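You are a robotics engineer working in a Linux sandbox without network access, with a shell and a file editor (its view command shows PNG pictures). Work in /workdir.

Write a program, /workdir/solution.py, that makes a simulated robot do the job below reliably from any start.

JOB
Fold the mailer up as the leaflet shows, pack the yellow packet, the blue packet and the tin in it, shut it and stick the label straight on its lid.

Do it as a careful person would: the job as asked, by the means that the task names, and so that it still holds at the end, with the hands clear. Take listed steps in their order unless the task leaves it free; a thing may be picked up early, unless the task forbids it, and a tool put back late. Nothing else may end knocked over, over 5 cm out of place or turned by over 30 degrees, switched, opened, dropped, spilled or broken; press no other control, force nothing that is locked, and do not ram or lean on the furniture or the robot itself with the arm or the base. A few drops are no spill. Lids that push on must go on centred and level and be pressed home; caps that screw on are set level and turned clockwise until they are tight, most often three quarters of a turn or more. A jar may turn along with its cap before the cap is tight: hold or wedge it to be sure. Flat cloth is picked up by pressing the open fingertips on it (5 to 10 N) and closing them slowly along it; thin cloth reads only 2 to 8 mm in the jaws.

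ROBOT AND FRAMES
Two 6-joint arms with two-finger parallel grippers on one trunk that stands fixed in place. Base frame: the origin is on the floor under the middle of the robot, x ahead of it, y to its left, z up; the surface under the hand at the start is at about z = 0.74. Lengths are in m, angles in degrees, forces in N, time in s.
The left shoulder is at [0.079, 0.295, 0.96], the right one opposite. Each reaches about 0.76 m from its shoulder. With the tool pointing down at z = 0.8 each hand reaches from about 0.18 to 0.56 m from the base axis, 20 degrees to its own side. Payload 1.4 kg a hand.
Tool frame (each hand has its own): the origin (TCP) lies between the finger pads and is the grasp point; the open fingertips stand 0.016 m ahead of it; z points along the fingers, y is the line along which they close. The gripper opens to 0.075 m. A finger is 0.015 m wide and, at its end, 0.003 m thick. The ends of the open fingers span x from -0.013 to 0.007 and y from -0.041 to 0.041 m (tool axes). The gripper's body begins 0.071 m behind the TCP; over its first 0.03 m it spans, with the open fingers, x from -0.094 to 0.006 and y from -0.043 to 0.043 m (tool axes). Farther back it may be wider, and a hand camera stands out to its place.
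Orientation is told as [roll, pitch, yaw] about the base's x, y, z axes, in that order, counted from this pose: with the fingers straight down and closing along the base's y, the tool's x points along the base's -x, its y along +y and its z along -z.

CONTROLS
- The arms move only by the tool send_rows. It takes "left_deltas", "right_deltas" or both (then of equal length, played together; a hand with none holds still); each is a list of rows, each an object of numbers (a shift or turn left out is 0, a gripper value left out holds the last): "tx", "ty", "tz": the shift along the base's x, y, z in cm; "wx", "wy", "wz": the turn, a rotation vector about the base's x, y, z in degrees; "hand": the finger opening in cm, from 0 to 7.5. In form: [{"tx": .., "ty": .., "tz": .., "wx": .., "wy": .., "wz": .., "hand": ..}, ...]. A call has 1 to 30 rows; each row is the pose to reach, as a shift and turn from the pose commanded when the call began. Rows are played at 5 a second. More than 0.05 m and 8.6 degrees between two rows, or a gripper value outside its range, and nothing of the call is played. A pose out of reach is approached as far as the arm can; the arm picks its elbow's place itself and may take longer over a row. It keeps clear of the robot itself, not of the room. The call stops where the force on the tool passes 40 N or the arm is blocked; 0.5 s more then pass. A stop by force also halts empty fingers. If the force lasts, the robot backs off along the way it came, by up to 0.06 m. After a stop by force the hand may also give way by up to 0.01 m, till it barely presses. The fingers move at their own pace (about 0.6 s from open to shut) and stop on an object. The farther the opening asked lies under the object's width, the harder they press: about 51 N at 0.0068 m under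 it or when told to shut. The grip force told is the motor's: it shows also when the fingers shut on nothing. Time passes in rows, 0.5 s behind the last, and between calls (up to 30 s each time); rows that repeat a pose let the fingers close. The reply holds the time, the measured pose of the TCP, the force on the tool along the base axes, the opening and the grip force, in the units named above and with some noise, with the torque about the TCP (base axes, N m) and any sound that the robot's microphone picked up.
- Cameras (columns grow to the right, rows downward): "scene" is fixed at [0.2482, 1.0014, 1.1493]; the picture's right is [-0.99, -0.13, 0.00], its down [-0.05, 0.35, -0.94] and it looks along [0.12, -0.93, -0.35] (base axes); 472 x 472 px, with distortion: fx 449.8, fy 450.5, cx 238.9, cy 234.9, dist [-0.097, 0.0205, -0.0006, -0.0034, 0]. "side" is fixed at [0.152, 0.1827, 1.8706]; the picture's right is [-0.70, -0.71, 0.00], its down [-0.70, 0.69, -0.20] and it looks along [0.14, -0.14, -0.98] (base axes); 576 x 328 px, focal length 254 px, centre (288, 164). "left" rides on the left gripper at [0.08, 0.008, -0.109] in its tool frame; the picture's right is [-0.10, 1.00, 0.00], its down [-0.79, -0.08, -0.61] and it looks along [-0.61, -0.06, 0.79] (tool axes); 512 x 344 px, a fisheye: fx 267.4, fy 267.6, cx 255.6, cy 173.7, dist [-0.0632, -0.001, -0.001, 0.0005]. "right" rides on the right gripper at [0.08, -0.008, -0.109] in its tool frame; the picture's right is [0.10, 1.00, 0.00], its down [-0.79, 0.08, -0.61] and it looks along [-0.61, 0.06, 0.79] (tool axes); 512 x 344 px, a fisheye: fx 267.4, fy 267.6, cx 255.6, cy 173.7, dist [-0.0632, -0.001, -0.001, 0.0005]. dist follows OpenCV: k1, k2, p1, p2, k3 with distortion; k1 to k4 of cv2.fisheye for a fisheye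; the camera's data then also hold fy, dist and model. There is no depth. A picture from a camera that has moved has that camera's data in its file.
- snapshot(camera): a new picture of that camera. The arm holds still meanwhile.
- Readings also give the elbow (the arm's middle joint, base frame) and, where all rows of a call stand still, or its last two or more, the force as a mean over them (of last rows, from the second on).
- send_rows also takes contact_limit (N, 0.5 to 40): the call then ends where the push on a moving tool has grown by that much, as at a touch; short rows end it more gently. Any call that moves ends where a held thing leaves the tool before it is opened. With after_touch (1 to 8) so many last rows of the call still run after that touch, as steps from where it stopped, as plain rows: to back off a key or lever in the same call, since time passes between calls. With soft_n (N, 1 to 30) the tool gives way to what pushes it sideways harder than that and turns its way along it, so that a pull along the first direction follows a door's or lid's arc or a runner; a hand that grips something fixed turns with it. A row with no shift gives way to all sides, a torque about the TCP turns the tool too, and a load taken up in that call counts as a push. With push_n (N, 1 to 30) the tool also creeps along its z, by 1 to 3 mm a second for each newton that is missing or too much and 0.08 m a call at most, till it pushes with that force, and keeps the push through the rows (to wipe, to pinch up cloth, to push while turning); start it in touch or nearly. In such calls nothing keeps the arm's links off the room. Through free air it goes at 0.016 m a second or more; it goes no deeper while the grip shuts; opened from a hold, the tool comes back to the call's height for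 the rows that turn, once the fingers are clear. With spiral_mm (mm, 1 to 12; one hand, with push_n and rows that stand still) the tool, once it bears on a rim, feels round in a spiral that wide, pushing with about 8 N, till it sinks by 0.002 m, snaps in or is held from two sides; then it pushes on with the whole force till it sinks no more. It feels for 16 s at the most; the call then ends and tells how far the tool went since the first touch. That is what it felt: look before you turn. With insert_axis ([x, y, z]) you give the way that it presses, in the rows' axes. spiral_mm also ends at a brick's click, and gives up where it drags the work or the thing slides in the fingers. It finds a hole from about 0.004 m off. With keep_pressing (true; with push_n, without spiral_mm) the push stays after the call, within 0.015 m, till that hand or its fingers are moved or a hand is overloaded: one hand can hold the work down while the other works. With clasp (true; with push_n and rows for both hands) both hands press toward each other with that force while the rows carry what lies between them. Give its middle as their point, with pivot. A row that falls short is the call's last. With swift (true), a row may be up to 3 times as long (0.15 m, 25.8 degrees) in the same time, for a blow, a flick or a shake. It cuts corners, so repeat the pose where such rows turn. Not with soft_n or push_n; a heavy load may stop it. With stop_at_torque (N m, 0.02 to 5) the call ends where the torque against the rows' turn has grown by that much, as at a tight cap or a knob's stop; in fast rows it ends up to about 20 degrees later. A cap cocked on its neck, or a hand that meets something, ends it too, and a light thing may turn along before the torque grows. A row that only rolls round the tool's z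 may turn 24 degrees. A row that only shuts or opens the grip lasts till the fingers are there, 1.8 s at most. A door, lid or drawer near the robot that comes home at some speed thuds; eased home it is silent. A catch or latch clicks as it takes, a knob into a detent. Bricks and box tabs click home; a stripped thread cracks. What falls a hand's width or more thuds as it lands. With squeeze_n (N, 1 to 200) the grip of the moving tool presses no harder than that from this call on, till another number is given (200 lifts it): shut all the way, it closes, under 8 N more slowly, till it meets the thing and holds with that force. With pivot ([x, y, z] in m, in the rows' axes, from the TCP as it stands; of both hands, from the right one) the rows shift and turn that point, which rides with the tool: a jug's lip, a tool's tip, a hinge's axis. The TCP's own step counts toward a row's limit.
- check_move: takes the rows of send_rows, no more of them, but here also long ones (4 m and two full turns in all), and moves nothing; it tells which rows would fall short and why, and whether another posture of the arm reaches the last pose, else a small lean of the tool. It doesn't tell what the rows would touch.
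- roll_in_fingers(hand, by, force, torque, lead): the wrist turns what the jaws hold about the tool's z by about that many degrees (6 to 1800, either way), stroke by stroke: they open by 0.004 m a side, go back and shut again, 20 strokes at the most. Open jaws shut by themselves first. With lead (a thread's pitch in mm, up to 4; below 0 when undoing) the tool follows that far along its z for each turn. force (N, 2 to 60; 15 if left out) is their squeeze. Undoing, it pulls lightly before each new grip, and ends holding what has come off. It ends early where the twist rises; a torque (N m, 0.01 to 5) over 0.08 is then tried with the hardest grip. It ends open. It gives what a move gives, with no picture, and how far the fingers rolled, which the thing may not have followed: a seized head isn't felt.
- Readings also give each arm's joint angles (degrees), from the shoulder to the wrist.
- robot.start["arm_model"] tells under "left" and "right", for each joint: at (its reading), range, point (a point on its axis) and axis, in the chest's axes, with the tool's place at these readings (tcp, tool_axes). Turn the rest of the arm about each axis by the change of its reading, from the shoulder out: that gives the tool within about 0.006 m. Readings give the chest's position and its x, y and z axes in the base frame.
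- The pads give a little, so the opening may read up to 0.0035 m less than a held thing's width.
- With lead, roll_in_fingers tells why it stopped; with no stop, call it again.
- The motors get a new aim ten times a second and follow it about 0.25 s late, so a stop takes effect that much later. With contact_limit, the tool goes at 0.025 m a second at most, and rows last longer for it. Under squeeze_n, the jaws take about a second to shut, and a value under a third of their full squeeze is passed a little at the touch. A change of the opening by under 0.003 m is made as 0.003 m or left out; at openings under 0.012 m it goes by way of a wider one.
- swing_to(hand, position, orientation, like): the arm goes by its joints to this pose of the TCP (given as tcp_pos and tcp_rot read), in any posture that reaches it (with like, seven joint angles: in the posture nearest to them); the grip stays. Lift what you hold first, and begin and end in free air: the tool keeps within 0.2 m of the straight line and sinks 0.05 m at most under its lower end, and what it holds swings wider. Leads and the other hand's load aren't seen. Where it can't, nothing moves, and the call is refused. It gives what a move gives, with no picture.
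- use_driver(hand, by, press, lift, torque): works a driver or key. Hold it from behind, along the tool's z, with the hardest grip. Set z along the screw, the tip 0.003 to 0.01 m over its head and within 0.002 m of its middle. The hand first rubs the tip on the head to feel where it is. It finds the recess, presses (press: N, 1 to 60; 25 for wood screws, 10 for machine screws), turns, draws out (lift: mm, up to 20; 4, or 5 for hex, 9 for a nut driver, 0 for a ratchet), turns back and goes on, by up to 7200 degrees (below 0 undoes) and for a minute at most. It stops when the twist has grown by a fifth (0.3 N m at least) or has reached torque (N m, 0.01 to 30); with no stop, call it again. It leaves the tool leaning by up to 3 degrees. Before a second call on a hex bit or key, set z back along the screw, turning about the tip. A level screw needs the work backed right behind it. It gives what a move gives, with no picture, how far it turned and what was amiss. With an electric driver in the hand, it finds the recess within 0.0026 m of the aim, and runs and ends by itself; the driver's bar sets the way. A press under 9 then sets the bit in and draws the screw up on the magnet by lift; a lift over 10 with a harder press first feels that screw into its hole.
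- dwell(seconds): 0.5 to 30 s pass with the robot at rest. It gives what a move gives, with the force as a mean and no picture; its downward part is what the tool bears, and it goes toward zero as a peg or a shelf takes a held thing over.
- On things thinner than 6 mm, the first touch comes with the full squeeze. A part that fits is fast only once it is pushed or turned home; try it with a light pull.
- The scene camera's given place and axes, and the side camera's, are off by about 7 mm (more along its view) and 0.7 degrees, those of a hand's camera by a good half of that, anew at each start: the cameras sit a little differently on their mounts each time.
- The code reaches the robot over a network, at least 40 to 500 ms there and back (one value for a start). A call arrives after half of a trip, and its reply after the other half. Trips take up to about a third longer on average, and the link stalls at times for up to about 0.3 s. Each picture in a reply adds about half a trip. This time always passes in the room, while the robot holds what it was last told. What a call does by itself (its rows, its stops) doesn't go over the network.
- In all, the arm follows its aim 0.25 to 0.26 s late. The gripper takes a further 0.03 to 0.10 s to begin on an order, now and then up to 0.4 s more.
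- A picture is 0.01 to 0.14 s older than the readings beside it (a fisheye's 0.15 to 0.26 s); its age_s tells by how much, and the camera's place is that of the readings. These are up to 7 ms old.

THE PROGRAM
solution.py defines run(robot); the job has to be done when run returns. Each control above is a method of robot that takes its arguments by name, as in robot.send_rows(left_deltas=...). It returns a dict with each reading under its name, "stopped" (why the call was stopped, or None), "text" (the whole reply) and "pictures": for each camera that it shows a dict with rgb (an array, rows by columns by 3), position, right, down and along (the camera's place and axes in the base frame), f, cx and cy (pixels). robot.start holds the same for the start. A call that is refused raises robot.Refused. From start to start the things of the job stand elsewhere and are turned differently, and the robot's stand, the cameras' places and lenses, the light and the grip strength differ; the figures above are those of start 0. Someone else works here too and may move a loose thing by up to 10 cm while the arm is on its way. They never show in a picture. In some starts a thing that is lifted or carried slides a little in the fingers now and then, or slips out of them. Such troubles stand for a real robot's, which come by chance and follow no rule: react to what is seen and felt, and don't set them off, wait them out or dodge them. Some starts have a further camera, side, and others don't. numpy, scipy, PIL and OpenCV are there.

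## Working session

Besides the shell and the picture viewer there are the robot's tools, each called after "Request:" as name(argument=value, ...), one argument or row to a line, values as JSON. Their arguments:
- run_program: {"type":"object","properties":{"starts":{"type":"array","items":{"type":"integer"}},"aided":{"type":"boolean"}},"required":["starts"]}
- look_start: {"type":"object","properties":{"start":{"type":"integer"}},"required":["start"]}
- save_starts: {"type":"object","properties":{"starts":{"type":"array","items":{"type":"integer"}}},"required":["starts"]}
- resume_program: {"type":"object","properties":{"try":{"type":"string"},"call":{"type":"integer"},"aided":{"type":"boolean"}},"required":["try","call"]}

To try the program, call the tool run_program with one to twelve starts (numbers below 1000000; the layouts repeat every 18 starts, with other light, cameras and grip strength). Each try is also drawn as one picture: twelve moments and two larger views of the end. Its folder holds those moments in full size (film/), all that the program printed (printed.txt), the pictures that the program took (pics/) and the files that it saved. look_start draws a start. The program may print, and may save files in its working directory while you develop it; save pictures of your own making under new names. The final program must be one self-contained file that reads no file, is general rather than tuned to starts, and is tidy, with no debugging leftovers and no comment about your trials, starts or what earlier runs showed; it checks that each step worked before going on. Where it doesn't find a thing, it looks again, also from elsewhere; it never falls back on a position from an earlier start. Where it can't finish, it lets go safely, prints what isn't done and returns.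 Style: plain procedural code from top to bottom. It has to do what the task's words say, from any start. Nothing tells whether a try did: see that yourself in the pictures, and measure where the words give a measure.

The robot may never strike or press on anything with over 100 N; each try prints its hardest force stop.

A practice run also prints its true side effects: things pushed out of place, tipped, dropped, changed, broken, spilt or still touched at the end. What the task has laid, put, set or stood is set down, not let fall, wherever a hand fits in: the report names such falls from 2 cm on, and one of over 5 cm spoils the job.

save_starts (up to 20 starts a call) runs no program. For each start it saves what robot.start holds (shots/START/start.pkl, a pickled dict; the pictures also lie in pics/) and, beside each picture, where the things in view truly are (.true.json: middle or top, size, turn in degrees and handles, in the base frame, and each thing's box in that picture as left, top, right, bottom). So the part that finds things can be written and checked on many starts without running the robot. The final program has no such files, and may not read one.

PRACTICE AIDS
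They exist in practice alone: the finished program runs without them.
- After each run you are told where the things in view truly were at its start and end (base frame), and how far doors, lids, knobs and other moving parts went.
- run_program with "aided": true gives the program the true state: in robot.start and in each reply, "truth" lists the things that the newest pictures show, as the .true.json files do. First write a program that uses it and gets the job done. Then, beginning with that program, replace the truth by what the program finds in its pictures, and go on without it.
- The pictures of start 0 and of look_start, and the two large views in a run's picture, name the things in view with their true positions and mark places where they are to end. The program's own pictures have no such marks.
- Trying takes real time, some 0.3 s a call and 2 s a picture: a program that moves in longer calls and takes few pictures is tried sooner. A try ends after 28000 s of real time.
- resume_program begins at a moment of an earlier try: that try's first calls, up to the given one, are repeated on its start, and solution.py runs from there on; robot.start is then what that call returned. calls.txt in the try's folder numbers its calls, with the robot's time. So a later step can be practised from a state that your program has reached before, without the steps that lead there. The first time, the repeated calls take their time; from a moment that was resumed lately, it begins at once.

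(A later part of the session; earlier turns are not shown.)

```bash
cd /workdir; cat src/e_lid.py src/f_label.py tmp/l1.py
```

```text
# ---------------------------------------------------------------- packing and shutting

def lean_lid():
    """Bend the lid back, out of the wrist's way, while the left hand holds its side wall."""
    use_tip("right")

    def place(angle, push=0):
        along, across = np.array([0, sind(angle), cosd(angle)]), np.array([0, cosd(angle), -sind(angle)])
        R = lean(135, np.interp(angle, (-12, 66), (70, 50)), 8)
        return at((45, 54, 74.5) + 75 * along - 4 * across, R), pushing(*(push * across))

    start = place(-25)[0]
    travel("right", shifted(start, pushing(0.05, -0.03, 0.01)), 0, rest=0)
    go("right", [start] + [place(a, 1.8) for a in (0, 20, 40, 64)], step=0.015)
    sh("right", "leant")  #DBG
    go("right", [place(40), place(10), shifted(start, pushing(0.1, -0.03, 0.01))], step=0.025, rest=0)
    go("right", at((210, -30, 200), lean(170, 45)))
    sh("right", "lean")  #DBG


def pack_good(name, layer):
    def held(x, z):
        return good_grasp(S["box"] @ pose(p=np.array([x, 0, z]) / 1000), tilt)

    floor = 3 + layer * GOOD[2]
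    for _ in range(3):
        tilt = pick_good(name)
        glide("left", held(-270, 35))
        if holds_good():
            go("left", [held(-175, 35), held(-175, 92), held(0, 92)], rest=1)
        if holds_good():
            set_down(held(0, floor))
            go("left", [held(0, 92), held(-130, 92), held(-270, 70)], rest=0)
            sh("left", "packed")  #DBG
            del S["goods"][name]
            return
    raise Failed(f"the {name} slipped out again and again")


def hold_wing():
    """The left hand takes the upright lid by its faces, reaching over the flat wing."""
    def grasp(y, back=0):
        R = lean(0, 54, 180)
        return at(np.array([-66, y, np.interp(y, (54, 80), (126, 120))]) - R[:, 2] * back, R)

    use_tip("left")
    travel("left", grasp(78, 90), OPEN, rest=0)
    go("left", grasp(78), step=0.02)
    sh("left", "round")  #DBG
    go("left", [(grasp(y), np.zeros(3), w) for y, w in ((74, 60), (68, 45), (62, 30), (58, 18), (55, 10), (54, 0))], squeeze_n=200)
    sh("left", "gripped")  #DBG
    grasp = grasp(54)
    go("left", (grasp, -4 * UP))
    sh("left", "lid")  #DBG


def fold_tuck():
    use_tip("right")
    hold = S["aim"]["left"]

    def place(angle, push=0):
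        heading, tilt = (np.interp(angle, (-12, 70, 140), row) for row in ((182, 186, 174), (62, 52, 46)))
        along, across = np.array([0, -sind(angle), cosd(angle)]), np.array([0, cosd(angle), sind(angle)])
        hinge = (30, 54 - push * cosd(min(angle, 100)), 179)
        return at(hinge + 57 * along + 5 * across, lean(heading, tilt, -10)), pushing(*(-push * across))

    start = place(-20)[0]
    travel("right", shifted(start, pushing(0.075, -0.04, 0)), 0, rest=0)
    go("right", [shifted(start, pushing(0.065, 0, 0)), start], step=0.02, rest=0)
    push = 6.0
    for angle in (15, 35, 55, 75, 95, 117, 140):
        for _ in range(3):
            T, F = place(angle, push)
            move({"right": [(T, F)], "left": [(hold, pushing(0, 0.7 * push * cosd(angle), -3))]}, step=0.012)
            lag = (apply(T, TIP / 1000) - apply(true_pose("right"), TIP / 1000)) @ unit(F) * 1000
            sh("right", "tuck %d %.1f" % (angle, push))  #DBG
            push = np.clip(push + 0.2 * lag, 2, 7.5)
            if lag < 7:
                break
    move({"right": [place(a) for a in (115, 90, 60)] + [shifted(place(60)[0], pushing(0.13, 0, 0))], "left": [(hold, -4 * UP)]}, step=0.015, rest=0)
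    sh("right", "tucked")  #DBG


def fold_wing(hand, give=0):
    """Turn a wing in, and on against the lid, which gives way by so many degrees meanwhile."""
    sg = SIDE[hand]
    use_tip(hand)

    def place(angle, push=0):
        heading, tilt, roll, z = (np.interp(angle, (-18, 80, 162), row) for row in ((3, 2, -42), (54, 62, 75), (5, 41, 80), (136, 126, 136)))
        along, across = np.array([sg * cosd(angle), -sind(angle), 0]), np.array([sg * sind(angle), cosd(angle), 0])
        y = 54 + give * np.interp(angle, (-18, 20, 90, 162), (0.5, -0.3, 0, 1))
        return at((79.3 * sg, y, z) + 46 * along + 5 * across, lean(90 + sg * (90 + heading), tilt, roll * sg)), pushing(*(-push * across))

    start = place(-22)[0]
    go(hand, [shifted(start, pushing(0.055 * sg, -0.04, 0.005)), shifted(start, pushing(0.045 * sg, 0, 0.005)), start], 0, step=0.025, rest=0)
    go(hand, [place(a, 1.8) for a in (0, 25, 50, 80, 110, 140, 164)], step=0.012, rest=8)
    sh(hand, "wing")  #DBG
    go(hand, [place(a) for a in (140, 110, 78)], step=0.012, rest=0)
    go(hand, shifted(place(78)[0], pushing(0.06 * sg, 0, 0)), rest=0)
    sh(hand, "winged")  #DBG


def nod_lid():
    """The left hand bends the lid forward so that it stays upright."""
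    hold = inv(S["box"]) @ S["aim"]["left"]
    nod = folded({"back": 90, "lid": 24})["lid"] @ inv(folded({"back": 90})["lid"])
    go("left", [(S["box"] @ between(np.eye(4), nod, 0.5) @ hold, -4 * UP), (S["box"] @ nod @ hold, -4 * UP), (S["box"] @ hold, -4 * UP)], twist=4)


def shut_lid():
    """Pinch the tuck flap toward the lid, lead its edge in behind the front wall, and push the lid home."""
    hand = "left"
    use_tip(hand)

    def on_lid(angle, distance):
        return np.array([-10, 54 - distance * sind(angle) + 1.5 * cosd(angle), 74.5 + distance * cosd(angle) + 1.5 * sind(angle)])

    def place(angle, tilt, opening, load=1.0, lift=0):
        R = turn((1, 0, 0), tilt) @ lean(0, np.interp(angle, (0, 40), (34, 22)))
        along, across = np.array([0, -sind(angle), cosd(angle)]), np.array([0, cosd(angle), sind(angle)])
        return at(on_lid(angle, 75) + UP * lift, R, (0, opening / 2, 16)), pushing(*(-load * (1.5 * across + 2 * along))), opening

    above = place(-15, 6, 68, 0, 72)[0]
    go(hand, [shifted(above, pushing(-0.12, 0, 0)), above], 68, rest=0)
    go(hand, place(-15, 3, 68, 0, 45), step=0.02, rest=0)
    go(hand, place(-12, 0, 66, 0.3), step=0.01)
    sh(hand, "over")  #DBG
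    for angle, tilt, opening in ((5, 0, 52), (22, 0, 45), (40, 19, 44), (52, 30, 44), (65, 38, 44), (66, 24, 44), (68, 8, 44)):
        go(hand, place(angle, tilt, opening), step=0.01, twist=4)
        sh(hand, "shut %d" % angle)  #DBG
    go(hand, [place(68 + i, 8, 44 + 3 * i) for i in range(1, 7)])
    sh(hand, "shut 74")  #DBG
    for angle in (82, 91):
        T = place(angle, 6, 62)[0]
        go(hand, (T, -3.5 * UP), step=0.005)
        sh(hand, "shut %d" % angle)  #DBG
    go(hand, (T, -8 * UP), rest=5)
    sh(hand, "pressed")  #DBG
    go(hand, [T, shifted(T, UP * 0.06)], step=0.006)
    sh(hand, "shut")  #DBG


def pack():
    lean_lid()
    let_go("left", 40, 70)
    go("left", at((-190, -20, 110), lean(0, 20)))
    expect({"lid": -24})
    checkpoint("lean")  #DBG
    for layer in range(len(HUES)):
        name = min(S["goods"], key=lambda name: gap(S["goods"][name], S["box"])[0])
        pack_good(name, layer)
        locate("lid")


def fold_flaps():
    hold_wing()
    nod_lid()
    expect({"lid": 0})
    fold_tuck()
    expect({"tuck": 74})
    fold_wing("right")
    expect({"right wing": 90})
    grasp = at((30, -55, 51), lean(180, 50))
    travel("right", shifted(backed(grasp, 20), pushing(0, -0.008, 0.05)), 30, rest=0)
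    go("right", grasp, step=0.02)
    go("right", grasp, 0)
    go("right", (grasp, -4 * UP))
    sh("right", "front")  #DBG
    let_go("left", 40, 105)
    locate("lid")
    fold_wing("left", 14)
    go("right", grasp, 30)
    go("right", [shifted(backed(grasp, 30), UP * 0.04), shifted(grasp, pushing(0.13, 0, 0.05))])
    expect({"left wing": 90, "lid": 0})


def shut():
    shut_lid()
    S["angles"]["tuck"] = 88
    go("left", shifted(S["aim"]["left"], pushing(-0.06, 0, 0.04)))
    expect({"lid": 91})


# ---------------------------------------------------------------- the label

FREE = 72  # mm of the label that stick out of the jaws


def label_pose(frame, way, y, z, pitch, opening=0, finger=-1, down=0):
    """A waypoint for the finger on the label's sticky side (-1) or on its face (1); way is the tool's roll and skew."""
    R = turn((1, 0, 0), -pitch) @ turn(UP, way[1]) @ axes((0, 1, 0), (way[0], 0, 0))
    return frame @ tool((0, y, z), R, (0, finger * np.sign(R[1, 1]) * opening / 2, 16)), -down * UP, opening


def lid_frame(box):
    return box @ pose(p=(0.012, 0, 0.075))


def label_ease(box, way):
    """How well within reach the label can be taken and laid this way."""
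    taking = [label_pose(S["feeder"], way, y, z, 76, opening)[0] for y, z, opening in ((-50, 45, 70), (-50, -9, 70), (-28, 10, 0), (30, 110, 0))]
    laying = [label_pose(lid_frame(box), way, *values)[0] for values in ((10, 77, 60), (-22, 9, 60), (-22, 9, 90, 30), (8, 0, 95, 75, 1), (8, 40, 90, 75, 1))]
    stand = min((from_block(centres, (0, 0, 0.865), (0.145, 0.45, 0.03)) - radii).min() for centres, radii in (balls("right", T) for T in taking))
    return min(20, stand * 1000 - 12, *(spare("right", T) for T in taking + laying)) - 0.2 * abs(way[1])


LABEL_WAYS = [(roll, skew) for roll in (1, -1) for skew in range(-20, 21, 5)]


def push_mailer(goal):
    """Push the shut mailer to the right with the open left fingers."""
    R, start = lean(0, 45), S["box"]
    use_tip("left")
    glide("left", at((-165, 0, 150), lean(0, 40)), 70)
    go("left", at((-120, 0, 25), R), rest=0)
    go("left", [between(start, goal, s) @ tool((-90, 0, 25), R) for s in np.linspace(0, 1, 6)], step=0.012)
    S["box"] = goal
    go("left", [at((-120, 0, 40), R), at((-165, 0, 150), lean(0, 40))])


def take_label(way):
    def near(y, z, opening):
        return label_pose(S["feeder"], way, y, z, 76, opening)

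    use_tip("right")
    glide("right", near(-50, 45, 70)[0], 70)
    look("right")  #DBG
    go("right", [near(-50, 5, 70), near(-50, -9, 70)], step=0.008)
    go("right", near(-42, -5, 64), step=0.002, rest=0)
    go("right", near(-36, 5, 50), step=0.003, rest=0)
    go("right", [near(-29, 10, 34), near(-28, 10, 20)], step=0.002, rest=0)
    lab("up")  #DBG
    go("right", [near(-28, 10, opening) for opening in (15, 10, 5, 0)], rest=4)
    lab("pinch")  #DBG
    go("right", near(-20, 40, 0), step=0.005, rest=0)
    go("right", [near(10, 70, 0), near(30, 110, 0)], step=0.008)
    lab("off")  #DBG


def lay_label(way):
    """Set the label's free end on the lid, roll it down, and peel the fingers off it."""
    def place(*values):
        return label_pose(lid_frame(S["box"]), way, *values)

    def swung(angle, radius, lift=0):
        return place(46.5 - radius * cosd(angle), radius * sind(angle) + lift, 60)

    glide("right", swung(60, FREE, 25)[0])
    lab("above")  #DBG
    go("right", swung(60, FREE, -1), step=0.004)
    go("right", [swung(angle, FREE - less) for angle, less in ((50, 1), (40, 1.5), (30, 2), (20, 2.5), (8, 3))], step=0.005)
    lab("laid")  #DBG
    go("right", [place(-22, 9, 60 + opening, opening) for opening in range(6, 31, 6)], step=0.005)
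    go("right", [place(8, 0, 95, 30, 1), place(8, 0, 95, 30, 1, 4)], step=0.004)
    go("right", [place(8, 0, 95, opening, 1, 4) for opening in range(33, 76, 3)])
    go("right", [place(8, 0, 95, 75, 1), place(8, 40, 90, 75, 1)], step=0.006)
    lab("lifted")  #DBG


def press_label(way):
    for y in (-36, -18, 0, 18, 38):
        above, on, pressed = (label_pose(lid_frame(S["box"]), way, y, z, 90, 0, 1, down) for z, down in ((8, 0), (0, 0), (0, 5)))
        go("right", above, rest=0)
        go("right", [on, pressed, pressed, on, above], step=0.004, rest=0)
    go("right", label_pose(lid_frame(S["box"]), way, 0, 50, 70)[0])
    lab("pressed")  #DBG


def label_mailer():
    search_label()
    glide("right", parked("right"))
    x, y = S["box"][0, 3], max(S["feeder"][1, 3] + 0.21, -0.06)
    goals = [on_table(x, y, yaw) for yaw in (-82, -72, -62)]
    push_mailer(max(goals, key=lambda box: max(label_ease(box, way) for way in LABEL_WAYS)))
    locate()
    glide("left", parked("left"), OPEN)
    checkpoint("pushed")  #DBG
    way = max(LABEL_WAYS, key=lambda way: label_ease(S["box"], way))
    print("#DBG way", way, label_ease(S["box"], way), flat(S["box"]))
    take_label(way)
    lay_label(way)
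    press_label(way)
    glide("right", parked("right"), OPEN)
import sys,pickle,glob,json; sys.path.insert(0,'/workdir/tools'); sys.path.insert(0,'/workdir/tmp')
from design import *
from geo import load_pic
def fit_label(view, place):
    """The label's pose from its three edges on the dark feeder."""
    points, tangents = along_edges(np.array([(-30, -45), (30, -45), (30, 45), (-30, 45)]) / 1000, 0.003)
    keep = points[:, 1] > -0.017
    points, tangents = (np.c_[v, np.zeros(len(v))][keep] for v in (points, tangents))
    for reach in (30, 15, 6, 3):
        camera = inv(place) @ view["pose"]
        pixels, normals = image_normals(view, points, tangents, np.cross(tangents, UP), camera)
        steps = np.arange(-reach - 2, reach + 2.1, 0.25)
        light = sample(view["light"], pixels[:, None] + normals[:, None] * steps[:, None])
        dark = np.minimum.accumulate(np.maximum.accumulate(light[:, ::-1], 1)[:, ::-1], 1)
        drop = light[:, :-16] - light[:, 16:]
        j = drop.argmax(1)
        good = drop.max(1) > 0.5 * np.percentile(light, 90)
        target = pixels + normals * steps[8:-8][j, None]
        def misfit(x):
            errors = ((project(view, points, inv(nudge(x)) @ camera) - target) * normals).sum(1)
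            return np.r_[errors[good], x[:2] * 300, x[5] * 300]
        fit = least_squares(misfit, np.zeros(6), loss="cauchy", f_scale=reach / 3, x_scale=0.01)
        place = place @ nudge(fit.x)
    return place, (abs(fit.fun[:-3]) < 1.2).sum() / len(points)
if __name__=='__main__':
  ims=[]
  for s in (122,124,126,130,127,128,129,131):
    d=f'/workdir/runs/067_start{s}'; S.update(pickle.load(open(d+'/ck_pushed.pkl','rb')))
    f=sorted(glob.glob(d+'/pics/*_right.png'))[-8]; v=view_of('right',load_pic(f))
    P,share=fit_label(v,S['feeder']); D=inv(S['feeder'])@P
    print(s,'share %.2f'%share,D[:3,3]*1000,np.degrees(rotvec(D[:3,:3])))
    im=v['rgb'].copy()
    for T,c in((S['feeder'],(255,0,0)),(P,(0,255,0))): cv2.polylines(im,[project(v,apply(T,dense([(-30, -45), (30, -45), (30, 45), (-30, 45)]))).round().astype(np.int32)],True,c)
    ims.append(im[:230,90:420,::-1])
  cv2.imwrite('/workdir/tmp/a.png',np.vstack([np.hstack(ims[:4]),np.hstack(ims[4:])]))
```

```bash
cd /workdir; ls runs | tail -30; ls runs/067_start127 | head -40; cat tools/lg; cat runs/067_start127/calls.txt | tail -3; cat exp.py
```

```text
062_start106
062_start107
062_start108
062_start109
062_start110
062_start117
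063_start111
063_start112
063_start113
063_start114
063_start115
063_start116
063_start118
063_start119
063_start120
063_start121
064_start114
065_start114
066_start114
067_start122
067_start123
067_start124
067_start125
067_start126
067_start127
067_start128
067_start129
067_start130
067_start131
068_start122
calls.txt
ck_back.pkl
ck_cal.pkl
ck_clear.pkl
ck_flaps.pkl
ck_front.pkl
ck_held.pkl
ck_lean.pkl
ck_lears.pkl
ck_lrolled.pkl
ck_packed.pkl
ck_pushed.pkl
ck_rears.pkl
ck_rrolled.pkl
ck_rside.pkl
ck_shut.pkl
ck_sides.pkl
ck_turned.pkl
film
film.png
loc01.pkl
loc02.pkl
loc03.pkl
loc04.pkl
loc05.pkl
loc06.pkl
loc07.pkl
loc08.pkl
loc09.pkl
loc10.pkl
loc11.pkl
loc12.pkl
loc13.pkl
loc14.pkl
loc15.pkl
loc16.pkl
loc17.pkl
loc18.pkl
loc19.pkl
loc20.pkl
#!/bin/bash
# lg run start from to [pattern]
grep -vE '^!! (truth|row|right hand out|left hand out)|#DBG limit' runs/$1_start$2/log.txt | sed -n "/$3/,/${4:-ZZZ}/p" | grep -E "${5:-.}" | sed 's/; the commanded pose is now the measured one//; s/#DBG //' | cut -c1-${W:-165} | head -${N:-45}
543 1031.4 s send_rows
544 1031.6 s snapshot
545 1036.0 s send_rows
def run(robot):
    restore(robot)
    def job():
        search_label(); search_label(); way=(1,0)
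        def near(y, z, opening): return label_pose(S["feeder"], way, y, z, 76, opening)
        use_tip("right")
        glide("right", near(-50, 45, 70)[0], 70); look('right'); lab2('hover'); checkpoint('hover')
        go("right", [near(-50, 5, 70), near(-50, -9, 70)], step=0.008); look('right'); lab2('down')
        P=np.array([(-50,-9,70),(-42,-5,64),(-36,5,50),(-29,10,34),(-28,10,20)])
        for u in np.arange(.5,4.1,.25):
            go('right',near(*(np.interp(u,range(5),c) for c in P.T)),step=.002); look('right'); lab2('u%.2f'%u)
    guarded(job)
```

```bash
cd /workdir; cat tools/design.py | head -150; cat tools/scan.py; cat tools/dry.py
```

```text
"""offline clearance model. from design import *"""
import glob,sys,numpy as np
exec(''.join(open(f).read() for f in sorted(glob.glob('/workdir/src/?_*.py'))))
from scipy.spatial import ConvexHull
np.set_printoptions(precision=1,suppress=True,linewidth=200)
S.update(offset={h:np.zeros(6) for h in HANDS})
LEV=[(16,-7,2),(0,-26,5),(-15,-44,9),(-35,-68,17),(-55,-92,22),(-62,-92,22)]  # z, xmin, thickness (convex hull)
def _hull(V):
    V=np.array(V,float); H=ConvexHull(V); E=np.unique(np.round(H.equations,6),axis=0)
    pts=[]
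    for tri in H.simplices:
        a,b,c=V[tri]; n=int(max(np.linalg.norm(b-a),np.linalg.norm(c-a),np.linalg.norm(c-b))/14)+1
        pts+=[a+(b-a)*i/n+(c-a)*j/n for i in range(n+1) for j in range(n+1-i)]
    pts=np.array(pts); _,i=np.unique(np.round(pts/9),axis=0,return_index=True)
    return V,E,np.r_[V,pts[i]]
def _box(x,y,z): return [(a,b,c) for a in x for b in y for c in z]
FING={s:[_hull([(x,s*y,z) for z,x0,t in pr for x in (x0,6) for y in (0,t)]) for pr in (LEV[0:3],LEV[2:4],LEV[3:6])] for s in (1,-1)}
BODY=[_hull(_box((-94,6),(-43,43),(-62,-90))),_hull([(-44+30*np.cos(a),30*np.sin(a),z) for a in np.arange(8)*np.pi/4 for z in (-88,-190)]),
      _hull(_box((-20,70),(-14,14),(-110,-126))),_hull(_box((66,100),(-24,24),(-100,-132)))]
def parts(w): return [(V,E,P,np.array([0,s*w/2,0])) for s in (1,-1) for V,E,P in FING[s]]+[(V,E,P,np.zeros(3)) for V,E,P in BODY]
def sdf(T,w,P,skip=0):
    """mm distance of base points P (m) from gripper at T, opening w mm; skip=1 leaves out the last 31 mm of the fingers, 2 the last 51"""
    Q=(P-T[:3,3])@T[:3,:3]*1000; d=np.full(len(Q),999.)
    for i,(V,E,_,o) in enumerate(parts(w)):
        if i<6 and i%3<skip: continue
        d=np.minimum(d,((Q-o)@E[:,:3].T+E[:,3]).max(1))
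    return d
_pc={}
def gpoints(T,w,verts=False):
    k=(round(w),verts)
    if k not in _pc: _pc[k]=np.vstack([(V if verts else P)+o for V,E,P,o in parts(w)])/1000
    return apply(T,_pc[k])
def links(h,T):
    p,w,_=chain(h,ik(h,T)[0]); return [(p[0],p[1],.042),(p[1],p[2],.038),(p[2],p[3],.038),(p[3]+.05*w,p[3]+.066*w,.038)]
def capd(L,P):
    d=np.full(len(P),999.)
    for a,b,r in L:
        t=np.clip((P-a)@(b-a)/((b-a)@(b-a)),0,1); d=np.minimum(d,(np.linalg.norm(P-a-t[:,None]*(b-a),axis=1)-r)*1000)
    return d
def _samples(poly):
    poly=np.array(poly,np.float32); P=[*poly]+[a+(b-a)*s for a,b in zip(poly,np.roll(poly,-1,0)) for s in np.arange(0,1,5/np.linalg.norm(b-a))]
    lo,hi=poly.min(0),poly.max(0)
    P+=[(x,y) for x in np.arange(lo[0]+6,hi[0],12) for y in np.arange(lo[1]+6,hi[1],12) if cv2.pointPolygonTest(poly,(float(x),float(y)),False)>0]
    return np.c_[np.array(P)/1000,np.full(len(P),CARD/2)]
SAMP={n:_samples(p[3]) for n,p in PANELS.items()}
def check(box,angles,hands,touch={},extra=None):
    """hands: {h:(T,w mm)}; touch: {h:{panel: skip level}} -> dict of clearances (mm) and joint margins (deg)"""
    F=folded(angles); out={}
    PP={n:apply(box@F[n],SAMP[n]) for n in PANELS}; allp=np.vstack(list(PP.values())); idx=np.cumsum([0]+[len(v) for v in PP.values()])
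    L={h:links(h,T) for h,(T,w) in hands.items()}
    for h,(T,w) in hands.items():
        d=np.minimum(sdf(T,w,allp),capd(L[h][1:],allp))-1.35; best=(999,'')
        for i,n in enumerate(PP):
            m=d[idx[i]:idx[i+1]].min(); k=touch.get(h,{}).get(n,0)
            if k==.5:
                sel=((PP[n]-T[:3,3])@T[:3,2])<0.003; m=sdf(T,w,PP[n][sel]).min()-1.35+7 if sel.any() else 99
            elif k: m=99 if k>2 else sdf(T,w,PP[n],k).min()-1.35+(4 if k==1 else 0)
            if m<best[0]: best=(m,n)
        out[h[0]+' card']=best
        V=gpoints(T,w,True); far=((V-T[:3,3])@T[:3,2])<-0.03
        out[h[0]+' table']=(min((V[far,2].min()-TABLE)*1000,min((min(a[2],b[2])-r-TABLE)*1000 for a,b,r in L[h][1:])),'')
        P=np.vstack([V]+[[b] for a,b,r in L[h][1:]]); r=np.r_[np.zeros(len(V)),.04,.04,.04]
        e=np.c_[P[:,0]-.145,abs(P[:,1])-.45,abs(P[:,2]-.865)-.03]; out[h[0]+' plate']=((np.linalg.norm(np.maximum(e,0),axis=1)+np.minimum(e.max(1),0)-r).min()*1000,'')
        out[h[0]+' own']=(capd([(shoulder(h)-UP*.08,shoulder(h)+UP*.0,.05),L[h][0]],V).min(),'')
        q,m=ik(h,T); out[h[0]+' joint']=(m,'q%d'%(np.minimum(q-LIMITS[:,0],LIMITS[:,1]-q).argmin()+1) if q[2]+BEND-.3>np.radians(m)+1e-6 else 'far')
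        if extra is not None: out[h[0]+' extra']=(min(sdf(T,w,extra).min(),capd(L[h][1:],extra).min()),'')
    if len(hands)==2:
        (a,(Ta,wa)),(b,(Tb,wb))=hands.items(); Pa,Pb=gpoints(Ta,wa),gpoints(Tb,wb)
        C=np.vstack([np.linspace(p,q,8) for p,q,r in L[b]])
        out['hands']=(min(sdf(Ta,wa,Pb).min(),capd(L[a],Pb).min(),capd(L[b],Pa).min(),capd(L[a],C).min()-40),'')
    return out
WANT={'own':40,'card':10,'table':12,'plate':42,'joint':14,'hands':55,'extra':20}
def worst(states):
    W={}
    for i,s in enumerate(states):
        for k,(v,n) in check(*s).items():
            if k not in W or v<W[k][0]: W[k]=(v,n,i)
    return W
def cost(states,want=WANT):
    c=0
    for s in states:
        for k,(v,n) in check(*s).items():
            w=want[k.split()[-1]]; c+=max(0,1-v/w)**2+0.01*np.exp(-np.clip(v/w,0,9))
    return c
def report(states): print('  '.join(f'{k}={v:.0f}{"("+n+")" if n else ""}@{i}' for k,(v,n,i) in worst(states).items() if v<60))
def optimise(f,x0,sig,iters=30,pop=24,seed=0,extra=lambda x:0,want=WANT):
    rng=np.random.default_rng(seed); m=np.array(x0,float); C=np.diag(np.array(sig,float)**2); best=(cost(f(m),want)+extra(m),m)
    for _ in range(iters):
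        X=rng.multivariate_normal(m,C,pop); c=np.array([cost(f(x),want)+extra(x) for x in X]); o=c.argsort()[:pop//4]
        if c[o[0]]<best[0]: best=(c[o[0]],X[o[0]])
        D=X[o]-m; C=.75*C+.25*D.T@D/len(D); m=X[o].mean(0)
    print('cost %.2f'%best[0],np.round(best[1]).astype(int).tolist()); report(f(best[1])); return best[1]
def draw(states,name='/workdir/tmp/a.png',eye=(1,0.0,0.75),size=330,k=520,cols=4):
    ims=[]; R=axes(-np.array(eye,float),cross(-np.array(eye,float),UP)*1.0)
    for box,angles,hands,*_ in states:
        F=folded(angles); c=box[:3,3]+[0,0,.08]; polys=[]
        for n,p in PANELS.items(): polys.append((apply(box@F[n],np.c_[np.array(p[3])/1000,np.zeros(len(p[3]))]),(190,160,250),0))
        for h,(T,w) in hands.items():
            for V,E,P,o in parts(w): polys.append((apply(T,(V+o)/1000),(200,120,60) if h=='left' else (60,170,60),1))
            for a,b,r in links(h,T)[1:]: polys.append((np.vstack([p+r*np.array([np.cos(t)*R[:,0]+np.sin(t)*R[:,1] for t in np.arange(8)*np.pi/4]) for p in (a,b)]),(210,210,210),1))
        im=np.full((size,size,3),255,np.uint8)
        for P,col,hull in sorted(polys,key=lambda p:-(p[0].mean(0)@R[:,2])+(0 if p[0][:,2].max()>TABLE+.005 else -9)):
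            px=(((P-c)@R)[:,:2]*k+size/2).astype(np.int32); px=cv2.convexHull(px) if hull else px
            cv2.fillPoly(im,[px],col); cv2.polylines(im,[px],True,(0,0,0))
        ims.append(im)
    ims+=[ims[0]*0]*(-len(ims)%cols); cv2.imwrite(name,np.vstack([np.hstack(ims[i:i+cols]) for i in range(0,len(ims),cols)]))
LAB={0:(0.346,-0.384,-119),2:(0.405,-0.336,-126),5:(0.266,-0.317,-97),9:(0.372,-0.199,-118),10:(0.268,-0.288,-102),11:(.467,-.322,-115),13:(0.399,-0.279,-112),15:(.566,-.298,-123),16:(0.425,-0.234,-127),17:(.532,-.321,-107)}
def feeder(s):
    T=on_table(*LAB[s]); return apply(T,np.array([(x,y,.077) for x in np.linspace(-.06,.06,7) for y in np.linspace(-.021,.097,7)]+[(x,-.045,.077) for x in (-.03,0,.03)]+[(-.06,y,z) for y in np.linspace(-.021,.097,7) for z in (.01,.04)]))
FEED=np.vstack([feeder(s) for s in (9,10,13,15,16)])
def spatula(heading,psi,phi,sigma,sgn):
    fwd=np.array([cosd(heading),sind(heading),0]); R=axes(-UP,sgn*cross(fwd,-UP))
    return turn(UP,sgn*psi)@R@turn((1,0,0),-sgn*phi)@turn((0,1,0),-sigma)
def grasp(angles,panel,x,y,heading,roll): return folded(angles)[panel]@tool((x,y,1.35),lean(heading,90,roll),(0,0,0))

def astride(hand,tilt,back=0): return turn((1,0,0),back)@lean(90+90*SIDE[hand],tilt,90*SIDE[hand])
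SHELL={'front':89,'back':89.5}|{h+' '+k:90 for h in HANDS for k in('front ear','back ear','outer','top','inner')}
"""scan.py [layouts]: ideal-robot trace of stages() ; prints tight clearances per segment"""
import sys,io,contextlib,os
sys.path.insert(0,'/workdir/tools'); sys.path.insert(0,'/workdir/tmp')
import design as D, numpy as np
from layouts import things,EDGE
from d10 import L,FD
def trace(s,patch=None):
    os.chdir('/workdir/tmp'); os.environ['DRY']='1'; g={}; exec(open('/workdir/solution.py').read(),g); S=g['S']; log=[]; H=g['HANDS']
    on_table=g['on_table']; T=things(s); m=[t for t in T if t['name']=='mailer'][0]
    class Fake:
        start={'pictures':{}}; Refused=Exception
        def reply(s):
            r=dict(stopped=None,text='heard: click',clock=0)
            for h in H:
                P=S['aim'][h] if 'aim' in S else g['parked'](h)
                r[h+'_tcp_pos']=P[:3,3]; r[h+'_tcp_rot']=g['Rotation'].from_matrix(P[:3,:3]@np.diag([-1.,1,-1])).as_euler('xyz',degrees=True)
                r[h+'_grip_width']=.045 if S.get('good') else .0025; r[h+'_ft_force']=[0,0,0]
            return r
        def send_rows(s,**k): return s.reply()
        def dwell(s,**k): return s.reply()
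    f=Fake(); f.start|=f.reply(); g['start_up'](f)
    S['box']=on_table(*m['centre'][:2],m['yaw']); S['feeder']=g['shifted'](on_table(*L[s]),g['UP']*.075)
    S['goods']={n:on_table(*t['centre'][:2],t['yaw']) for n,t in zip(g['HUES'],(t for t in T if t['name'] in('packet','tin')))}
    g['choose_work_area'](); S['box']=on_table(*S['work'],5)@g['inv'](g['MIDDLE'])
    S['goods']=dict(zip(g['HUES'],(on_table(.33,.54,75),on_table(.42,.54,75),on_table(.5,.5,45))))
    for h in H: S['aim'][h]=S['sent'][h]=g['clasp_pose'](h,S['box'],(0,297.5,270) if h=='left' else (0,-126,90),1 if h=='left' else 1,0,100)
    for k in 's2 dbg_rows look sync guard checkpoint dbg_place search_goods search_label'.split(): g[k]=lambda *a,**k:None
    g['locate']=lambda *a,**k:True; g['holds_good']=lambda:True
    g['find_good']=lambda v,n:S['goods'][n]
    g['holds_card']=lambda h:True
    g['sh']=lambda h,t='':log.append(sys._getframe(1).f_code.co_name+':'+t); g['lab']=lambda t:log.append('label:'+t)
    move=g['move']
    def move2(paths,grips=None,**o):
        S['grip'].update(grips or {}); cur={h:(S['aim'][h],S['grip'][h]) for h in H}
        for i in range(max(map(len,paths.values()))):
            nxt=dict(cur)
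            for h,p in paths.items():
                e=p[min(i,len(p)-1)]; e=e if isinstance(e,tuple) else (e,0); nxt[h]=(e[0],e[2] if len(e)>2 else cur[h][1])
            n=int(max(max(g['gap'](cur[h][0],nxt[h][0])[0]/.03,g['gap'](cur[h][0],nxt[h][0])[1]/12) for h in cur))+1
            for u in np.arange(1,n+1)/n: log.append((S['box'].copy(),dict(S['angles']),{h:(g['between'](cur[h][0],nxt[h][0],u),cur[h][1]+(nxt[h][1]-cur[h][1])*u) for h in cur}))
            cur=nxt
        return move(paths,None,**o)
    g['move']=move2
    if patch: patch(g)
    with contextlib.redirect_stdout(io.StringIO()): g['stages']()
    seg=[];cur=[]
    for e in log:
        if isinstance(e,str): seg.append((e,cur)); cur=[]
        else: cur.append(e)
    return [x for x in seg+[('end',cur)] if x[1]],S
LIM={'own':30,'joint':7,'plate':28,'hands':45,'extra':8,'table':5}
def scan(s,patch=None):
    seg,S=trace(s,patch); P=D.apply(S['feeder'],FD); out=[]
    for tag,st in seg:
        W=D.worst([(b,a,h,{},P) for b,a,h in st])
        bad=[f'{k}={v:.0f}{n}@{i}/{len(st)}' for k,(v,n,i) in W.items() if v<LIM.get(k.split()[-1],-999) and not (k=='r extra' and tag.startswith('label'))]
        if bad: out.append(tag+' '+','.join(bad))
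    print(s,np.round(S['work'],3).tolist(),' | '.join(out),flush=True)
if __name__=='__main__':
    for s in map(int,sys.argv[1:]): scan(s)
#!/usr/bin/env python3
"""dry.py : run solution.py (with embedded checkpoint) on a fake ideal robot; reports joint limits only"""
import sys,io,contextlib,os
os.chdir('/workdir/tmp'); os.environ['DRY']='1'
g={}; exec(open('/workdir/solution.py').read(),g); S=g['S']; np=g['np']
class Fake:
    start={}; Refused=Exception
    def reply(s):
        r=dict(S['reply']); r['stopped']=None; r.setdefault('clock',0); r['left_grip_width']=.045; r['text']=''; [r.setdefault(h+k,v) for h in g['HANDS'] for k,v in (('_ft_force',[0,0,0]),('_grip_width',0))]; S.setdefault('truth',[]); r={k:v for k,v in r.items() if 'out of reach' not in k}
        for h in g['HANDS']:
            q=g['ik'](h,S['aim'][h])[0]-S['offset'][h]; T=g['fk'](h,q)
            r[h+'_tcp_pos']=T[:3,3]; r[h+'_tcp_rot']=g['Rotation'].from_matrix(T[:3,:3]@np.diag([-1.,1,-1])).as_euler('xyz',degrees=True)
        return r
    def send_rows(s,**k):
        for h in g['HANDS']:
            if h+'_deltas' in k and 'hand' in k[h+'_deltas'][-1]: W[h]=k[h+'_deltas'][-1]['hand']*10
            low[h]=min(low[h],g['spare'](h,S['aim'][h]))
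        return s.reply()
    def dwell(s,**k): return s.reply()
    def snapshot(s,**k): return {}
W={h:1000*0.04 for h in g['HANDS']}
low={h:99 for h in g['HANDS']}
g['look']=lambda n:None; g['sync']=lambda:None; g['guard']=lambda *a:None; g['checkpoint']=lambda n:None
o=io.StringIO()
try:
    with contextlib.redirect_stdout(o): g['run'](Fake())
finally:
    L=o.getvalue().splitlines(); lim=[l for l in L if 'limit' in l]
    if len(sys.argv)>1: print('\n'.join(l for l in L if 'limit' not in l))
    print('limits:',len(lim),lim[:2],lim[-1:],{h:round(v) for h,v in low.items()})
```

View /workdir/runs/067_start127/film.png

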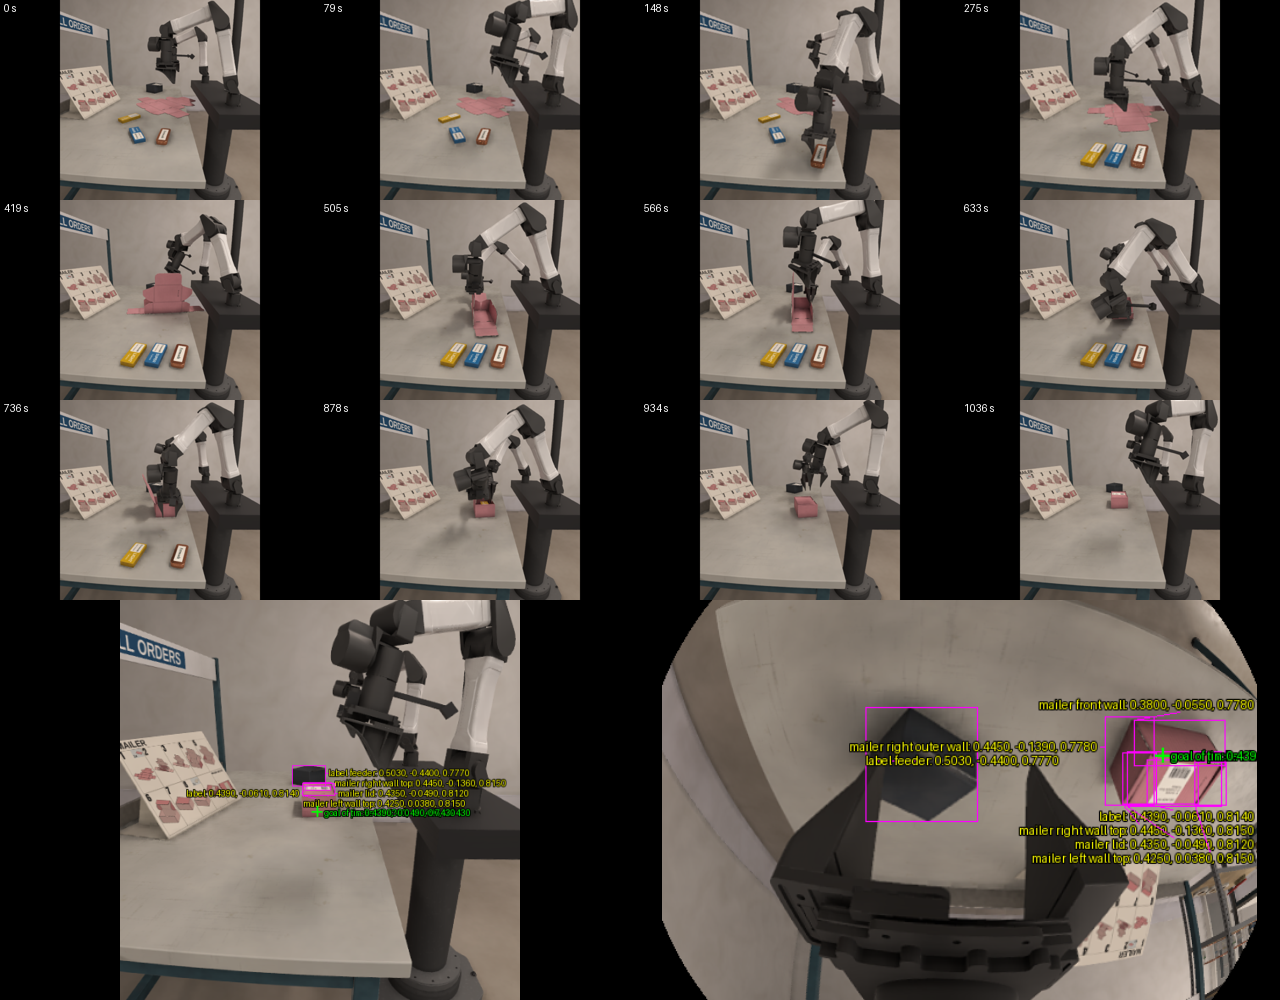

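```bash
cd /workdir; cat runs/067_start127/printed.txt | tail -20; W=150 N=70 tools/lg 067 126 'CK packed' 'CK shut'
```

```text
CK packed 415
round l t736 -66,78,120 e -0,-0,-0 F -0,0,1 w75.0 lid=-24 lwt=88 lbe=90 liw=92 low=90 bw=89 lfe=90 fw=89 |420 96 741 -81 t0
gripped l t739 -65,53,125 e 1,-1,-1 F -1,1,-0 w2.4 lwt=88 lbe=90 liw=92 low=90 bw=90 lfe=90 fw=89 |419 97 742 -80 t0
lid l t741 -66,53,124 e 0,-1,-2 F -1,-0,4 w2.4 lwt=88 lbe=90 liw=92 low=90 bw=90 lfe=90 fw=89 |419 97 741 -80 t0
LOC 34 t744 share 0.83 doubt 1.1 moved 1,0,1 err 1.5,-2.0,-0.3 t0 lid -1(1)/-1
tuck 15 6.0 r t751 30,29,227 e 0,-10,-8 F -0,7,1 w0.0 llw=4 tf=16 lwt=88 lid=4 lbe=90 liw=92 low=90 bw=90 lfe=90 |419 100 741 -84 t0
tuck 35 3.7 r t752 31,27,227 e 1,4,-2 F -1,7,3 w0.0 llw=3 tf=16 lwt=88 lid=4 lbe=90 liw=92 low=90 bw=90 lfe=90 |419 99 741 -84 t0
tuck 55 4.3 r t754 30,16,219 e 0,9,4 F -1,5,4 w0.0 llw=3 tf=30 lwt=88 lid=5 lbe=90 liw=92 low=90 bw=90 lfe=90 |419 99 741 -84 t0
tuck 55 5.8 r t755 31,7,211 e 1,0,-5 F -1,4,3 w0.0 llw=3 tf=46 lwt=88 lid=5 lbe=90 liw=92 low=90 bw=90 lfe=90 |419 99 741 -84 t0
tuck 75 5.1 r t757 32,-3,192 e 2,-2,-7 F 0,2,4 w0.0 llw=3 tf=77 lwt=88 lid=4 lbe=90 liw=92 low=90 bw=90 lfe=90 |419 99 741 -84 t0
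tuck 95 3.6 r t758 33,-9,171 e 3,-6,-8 F -0,1,2 w0.0 tf=102 lwt=88 lbe=90 liw=92 low=90 rwt=89 bw=90 |422 98 741 -82 t0
tuck 117 2.2 r t759 31,-1,154 e 1,-2,-4 F 1,-2,3 w0.0 tf=120 lwt=88 lbe=90 rwt=89 liw=92 low=90 bw=90 |422 98 741 -81 t0
tuck 140 2.0 r t761 31,13,138 e 1,-0,-0 F 1,-3,2 w0.0 tf=140 lwt=88 rwt=89 lbe=90 liw=92 low=90 riw=90 |423 98 741 -81 t0
tucked r t765 160,9,211 e -0,2,-1 F -0,2,1 w0.0 lwt=88 lbe=90 tf=74 liw=92 low=90 bw=90 lfe=90 |423 98 742 -81 t0
LOC 35 t765 share 0.70 doubt 1.5 moved 0,3,-1 err 2.2,-2.8,-0.4 t0 tuck 77(1)/74
wing r t774 39,39,136 e 3,3,0 F 1,-1,1 w0.0 rlw=171 tf=74 lwt=88 rwt=89 lbe=90 liw=92 rbe=90 riw=90 |423 98 742 -80 t0
winged r t778 156,11,129 e 2,1,3 F -1,-3,-0 w0.0 lwt=88 rlw=94 lbe=90 tf=74 rwt=89 liw=92 low=90 bw=91 |423 98 742 -80 t0
LOC 36 t778 share 0.71 doubt 1.2 moved -0,-0,0 err 1.8,-2.9,-1.1 t0 right wing 83(5)/94
   SUBST ['right wing'] OFF []
front r t786 31,-56,51 e 1,-1,-0 F 0,1,4 w2.5 fw=90 rwt=89 riw=90 row=90 lwt=88 rbe=90 lbe=90 tf=74 |422 99 742 -81 t0
LOC 37 t788 share 0.76 doubt 1.0 moved -4,-4,1 err -0.5,-5.9,1.3 t0 lid 2(1)/1
wing l t802 -38,53,136 e -2,2,-0 F -1,-1,1 w0.0 llw=150 fw=90 lid=-13 rwt=89 riw=90 row=90 tf=74 lwt=88 rbe=90 lbe=90 |423 99 741 -81 t0
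winged l t806 -153,8,126 e 0,-1,-1 F 2,-2,1 w0.0 fw=90 rwt=89 riw=90 row=90 llw=82 rbe=90 lwt=88 rlw=94 bw=89 low=90 |423 99 741 -81 t0
LOC 38 t810 share 0.74 doubt 1.2 moved 4,3,-1 err 3.4,-4.2,0.1 t0 left wing 89(14)/82 lid -4(1)/nan
CK flaps 463
over l t817 -11,29,148 e -1,-9,1 F 0,-1,2 w65.3 tf=120 lid=7 llw=82 rlw=94 rwt=89 lwt=88 row=90 bw=89 riw=90 rbe=90 |423 99 741 -81 t0
shut 5 l t819 -13,14,144 e -3,-9,-5 F 1,2,1 w50.3 tf=118 lid=15 llw=82 rlw=94 lwt=87 rwt=89 row=90 bw=91 riw=90 liw=92 |425 102 741 -80 t0
shut 22 l t820 -12,4,142 e -2,-1,-2 F -1,1,1 w44.1 tf=123 lid=17 llw=82 rlw=94 rwt=89 lwt=87 row=90 riw=90 bw=91 liw=92 |415 100 741 -80 t0
shut 40 l t822 -9,-5,132 e 1,9,6 F -0,3,3 w44.1 tf=133 lid=20 llw=83 rlw=94 rwt=89 lwt=87 row=90 bw=91 riw=90 fw=90 |409 97 741 -81 t0
shut 52 l t824 -8,-16,118 e 2,7,7 F 1,1,3 w43.9 tf=134 lid=34 llw=88 lwt=90 rlw=94 rwt=89 fw=90 bw=91 liw=90 row=90 |409 97 741 -81 t0
shut 65 l t826 -8,-22,103 e 2,9,9 F -0,1,4 w44.1 tf=135 lid=46 llw=88 lwt=90 fw=90 rlw=94 rwt=89 liw=90 bw=91 lfe=90 |410 97 741 -81 t0
shut 66 l t827 -9,-20,107 e 1,14,10 F -2,-1,3 w44.1 tf=132 lid=45 llw=88 lwt=90 fw=90 rlw=94 rwt=89 bw=91 liw=90 lfe=90 |410 97 741 -81 t0
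shut 68 l t829 -8,-19,111 e 2,18,10 F -2,-2,4 w44.1 tf=130 lid=44 llw=88 lwt=90 rlw=94 fw=90 rwt=89 bw=91 liw=90 low=90 |410 97 741 -81 t0
shut 74 l t832 -6,-26,104 e 4,22,12 F -0,1,4 w60.6 tf=117 lid=46 llw=88 lwt=90 fw=90 rlw=94 rwt=89 bw=91 liw=90 lfe=90 |408 96 741 -81 t0
shut 82 l t833 -7,-36,92 e 3,15,9 F -1,0,5 w60.4 lid=66 tf=107 fw=90 llw=89 lwt=90 rlw=94 rwt=89 liw=90 lfe=90 bw=91 |408 96 741 -81 t0
shut 91 l t835 -7,-39,82 e 3,13,11 F -1,1,9 w60.3 lid=78 tf=100 fw=90 llw=89 lwt=90 liw=90 lfe=90 bw=91 rwt=89 low=90 |408 96 741 -81 t0
pressed l t837 -7,-40,81 e 3,12,10 F -1,1,12 w60.3 lid=78 tf=100 fw=90 llw=89 lwt=90 liw=90 lfe=90 bw=91 rwt=89 low=90 |408 96 741 -81 t0
shut l t841 -11,-51,131 e -1,1,-1 F -0,-0,-1 w60.3 lid=76 tf=101 rwt=89 lwt=90 fw=90 llw=89 rlw=94 row=90 riw=90 lfe=90 |405 97 741 -80 t0
LOC 39 t842 share 0.78 doubt 1.7 moved -4,-17,1 err 0.4,-3.3,-0.1 t0 lid 76(1)/76
   SUBST [] OFF ['tuck 88/101']
CK shut 482
```

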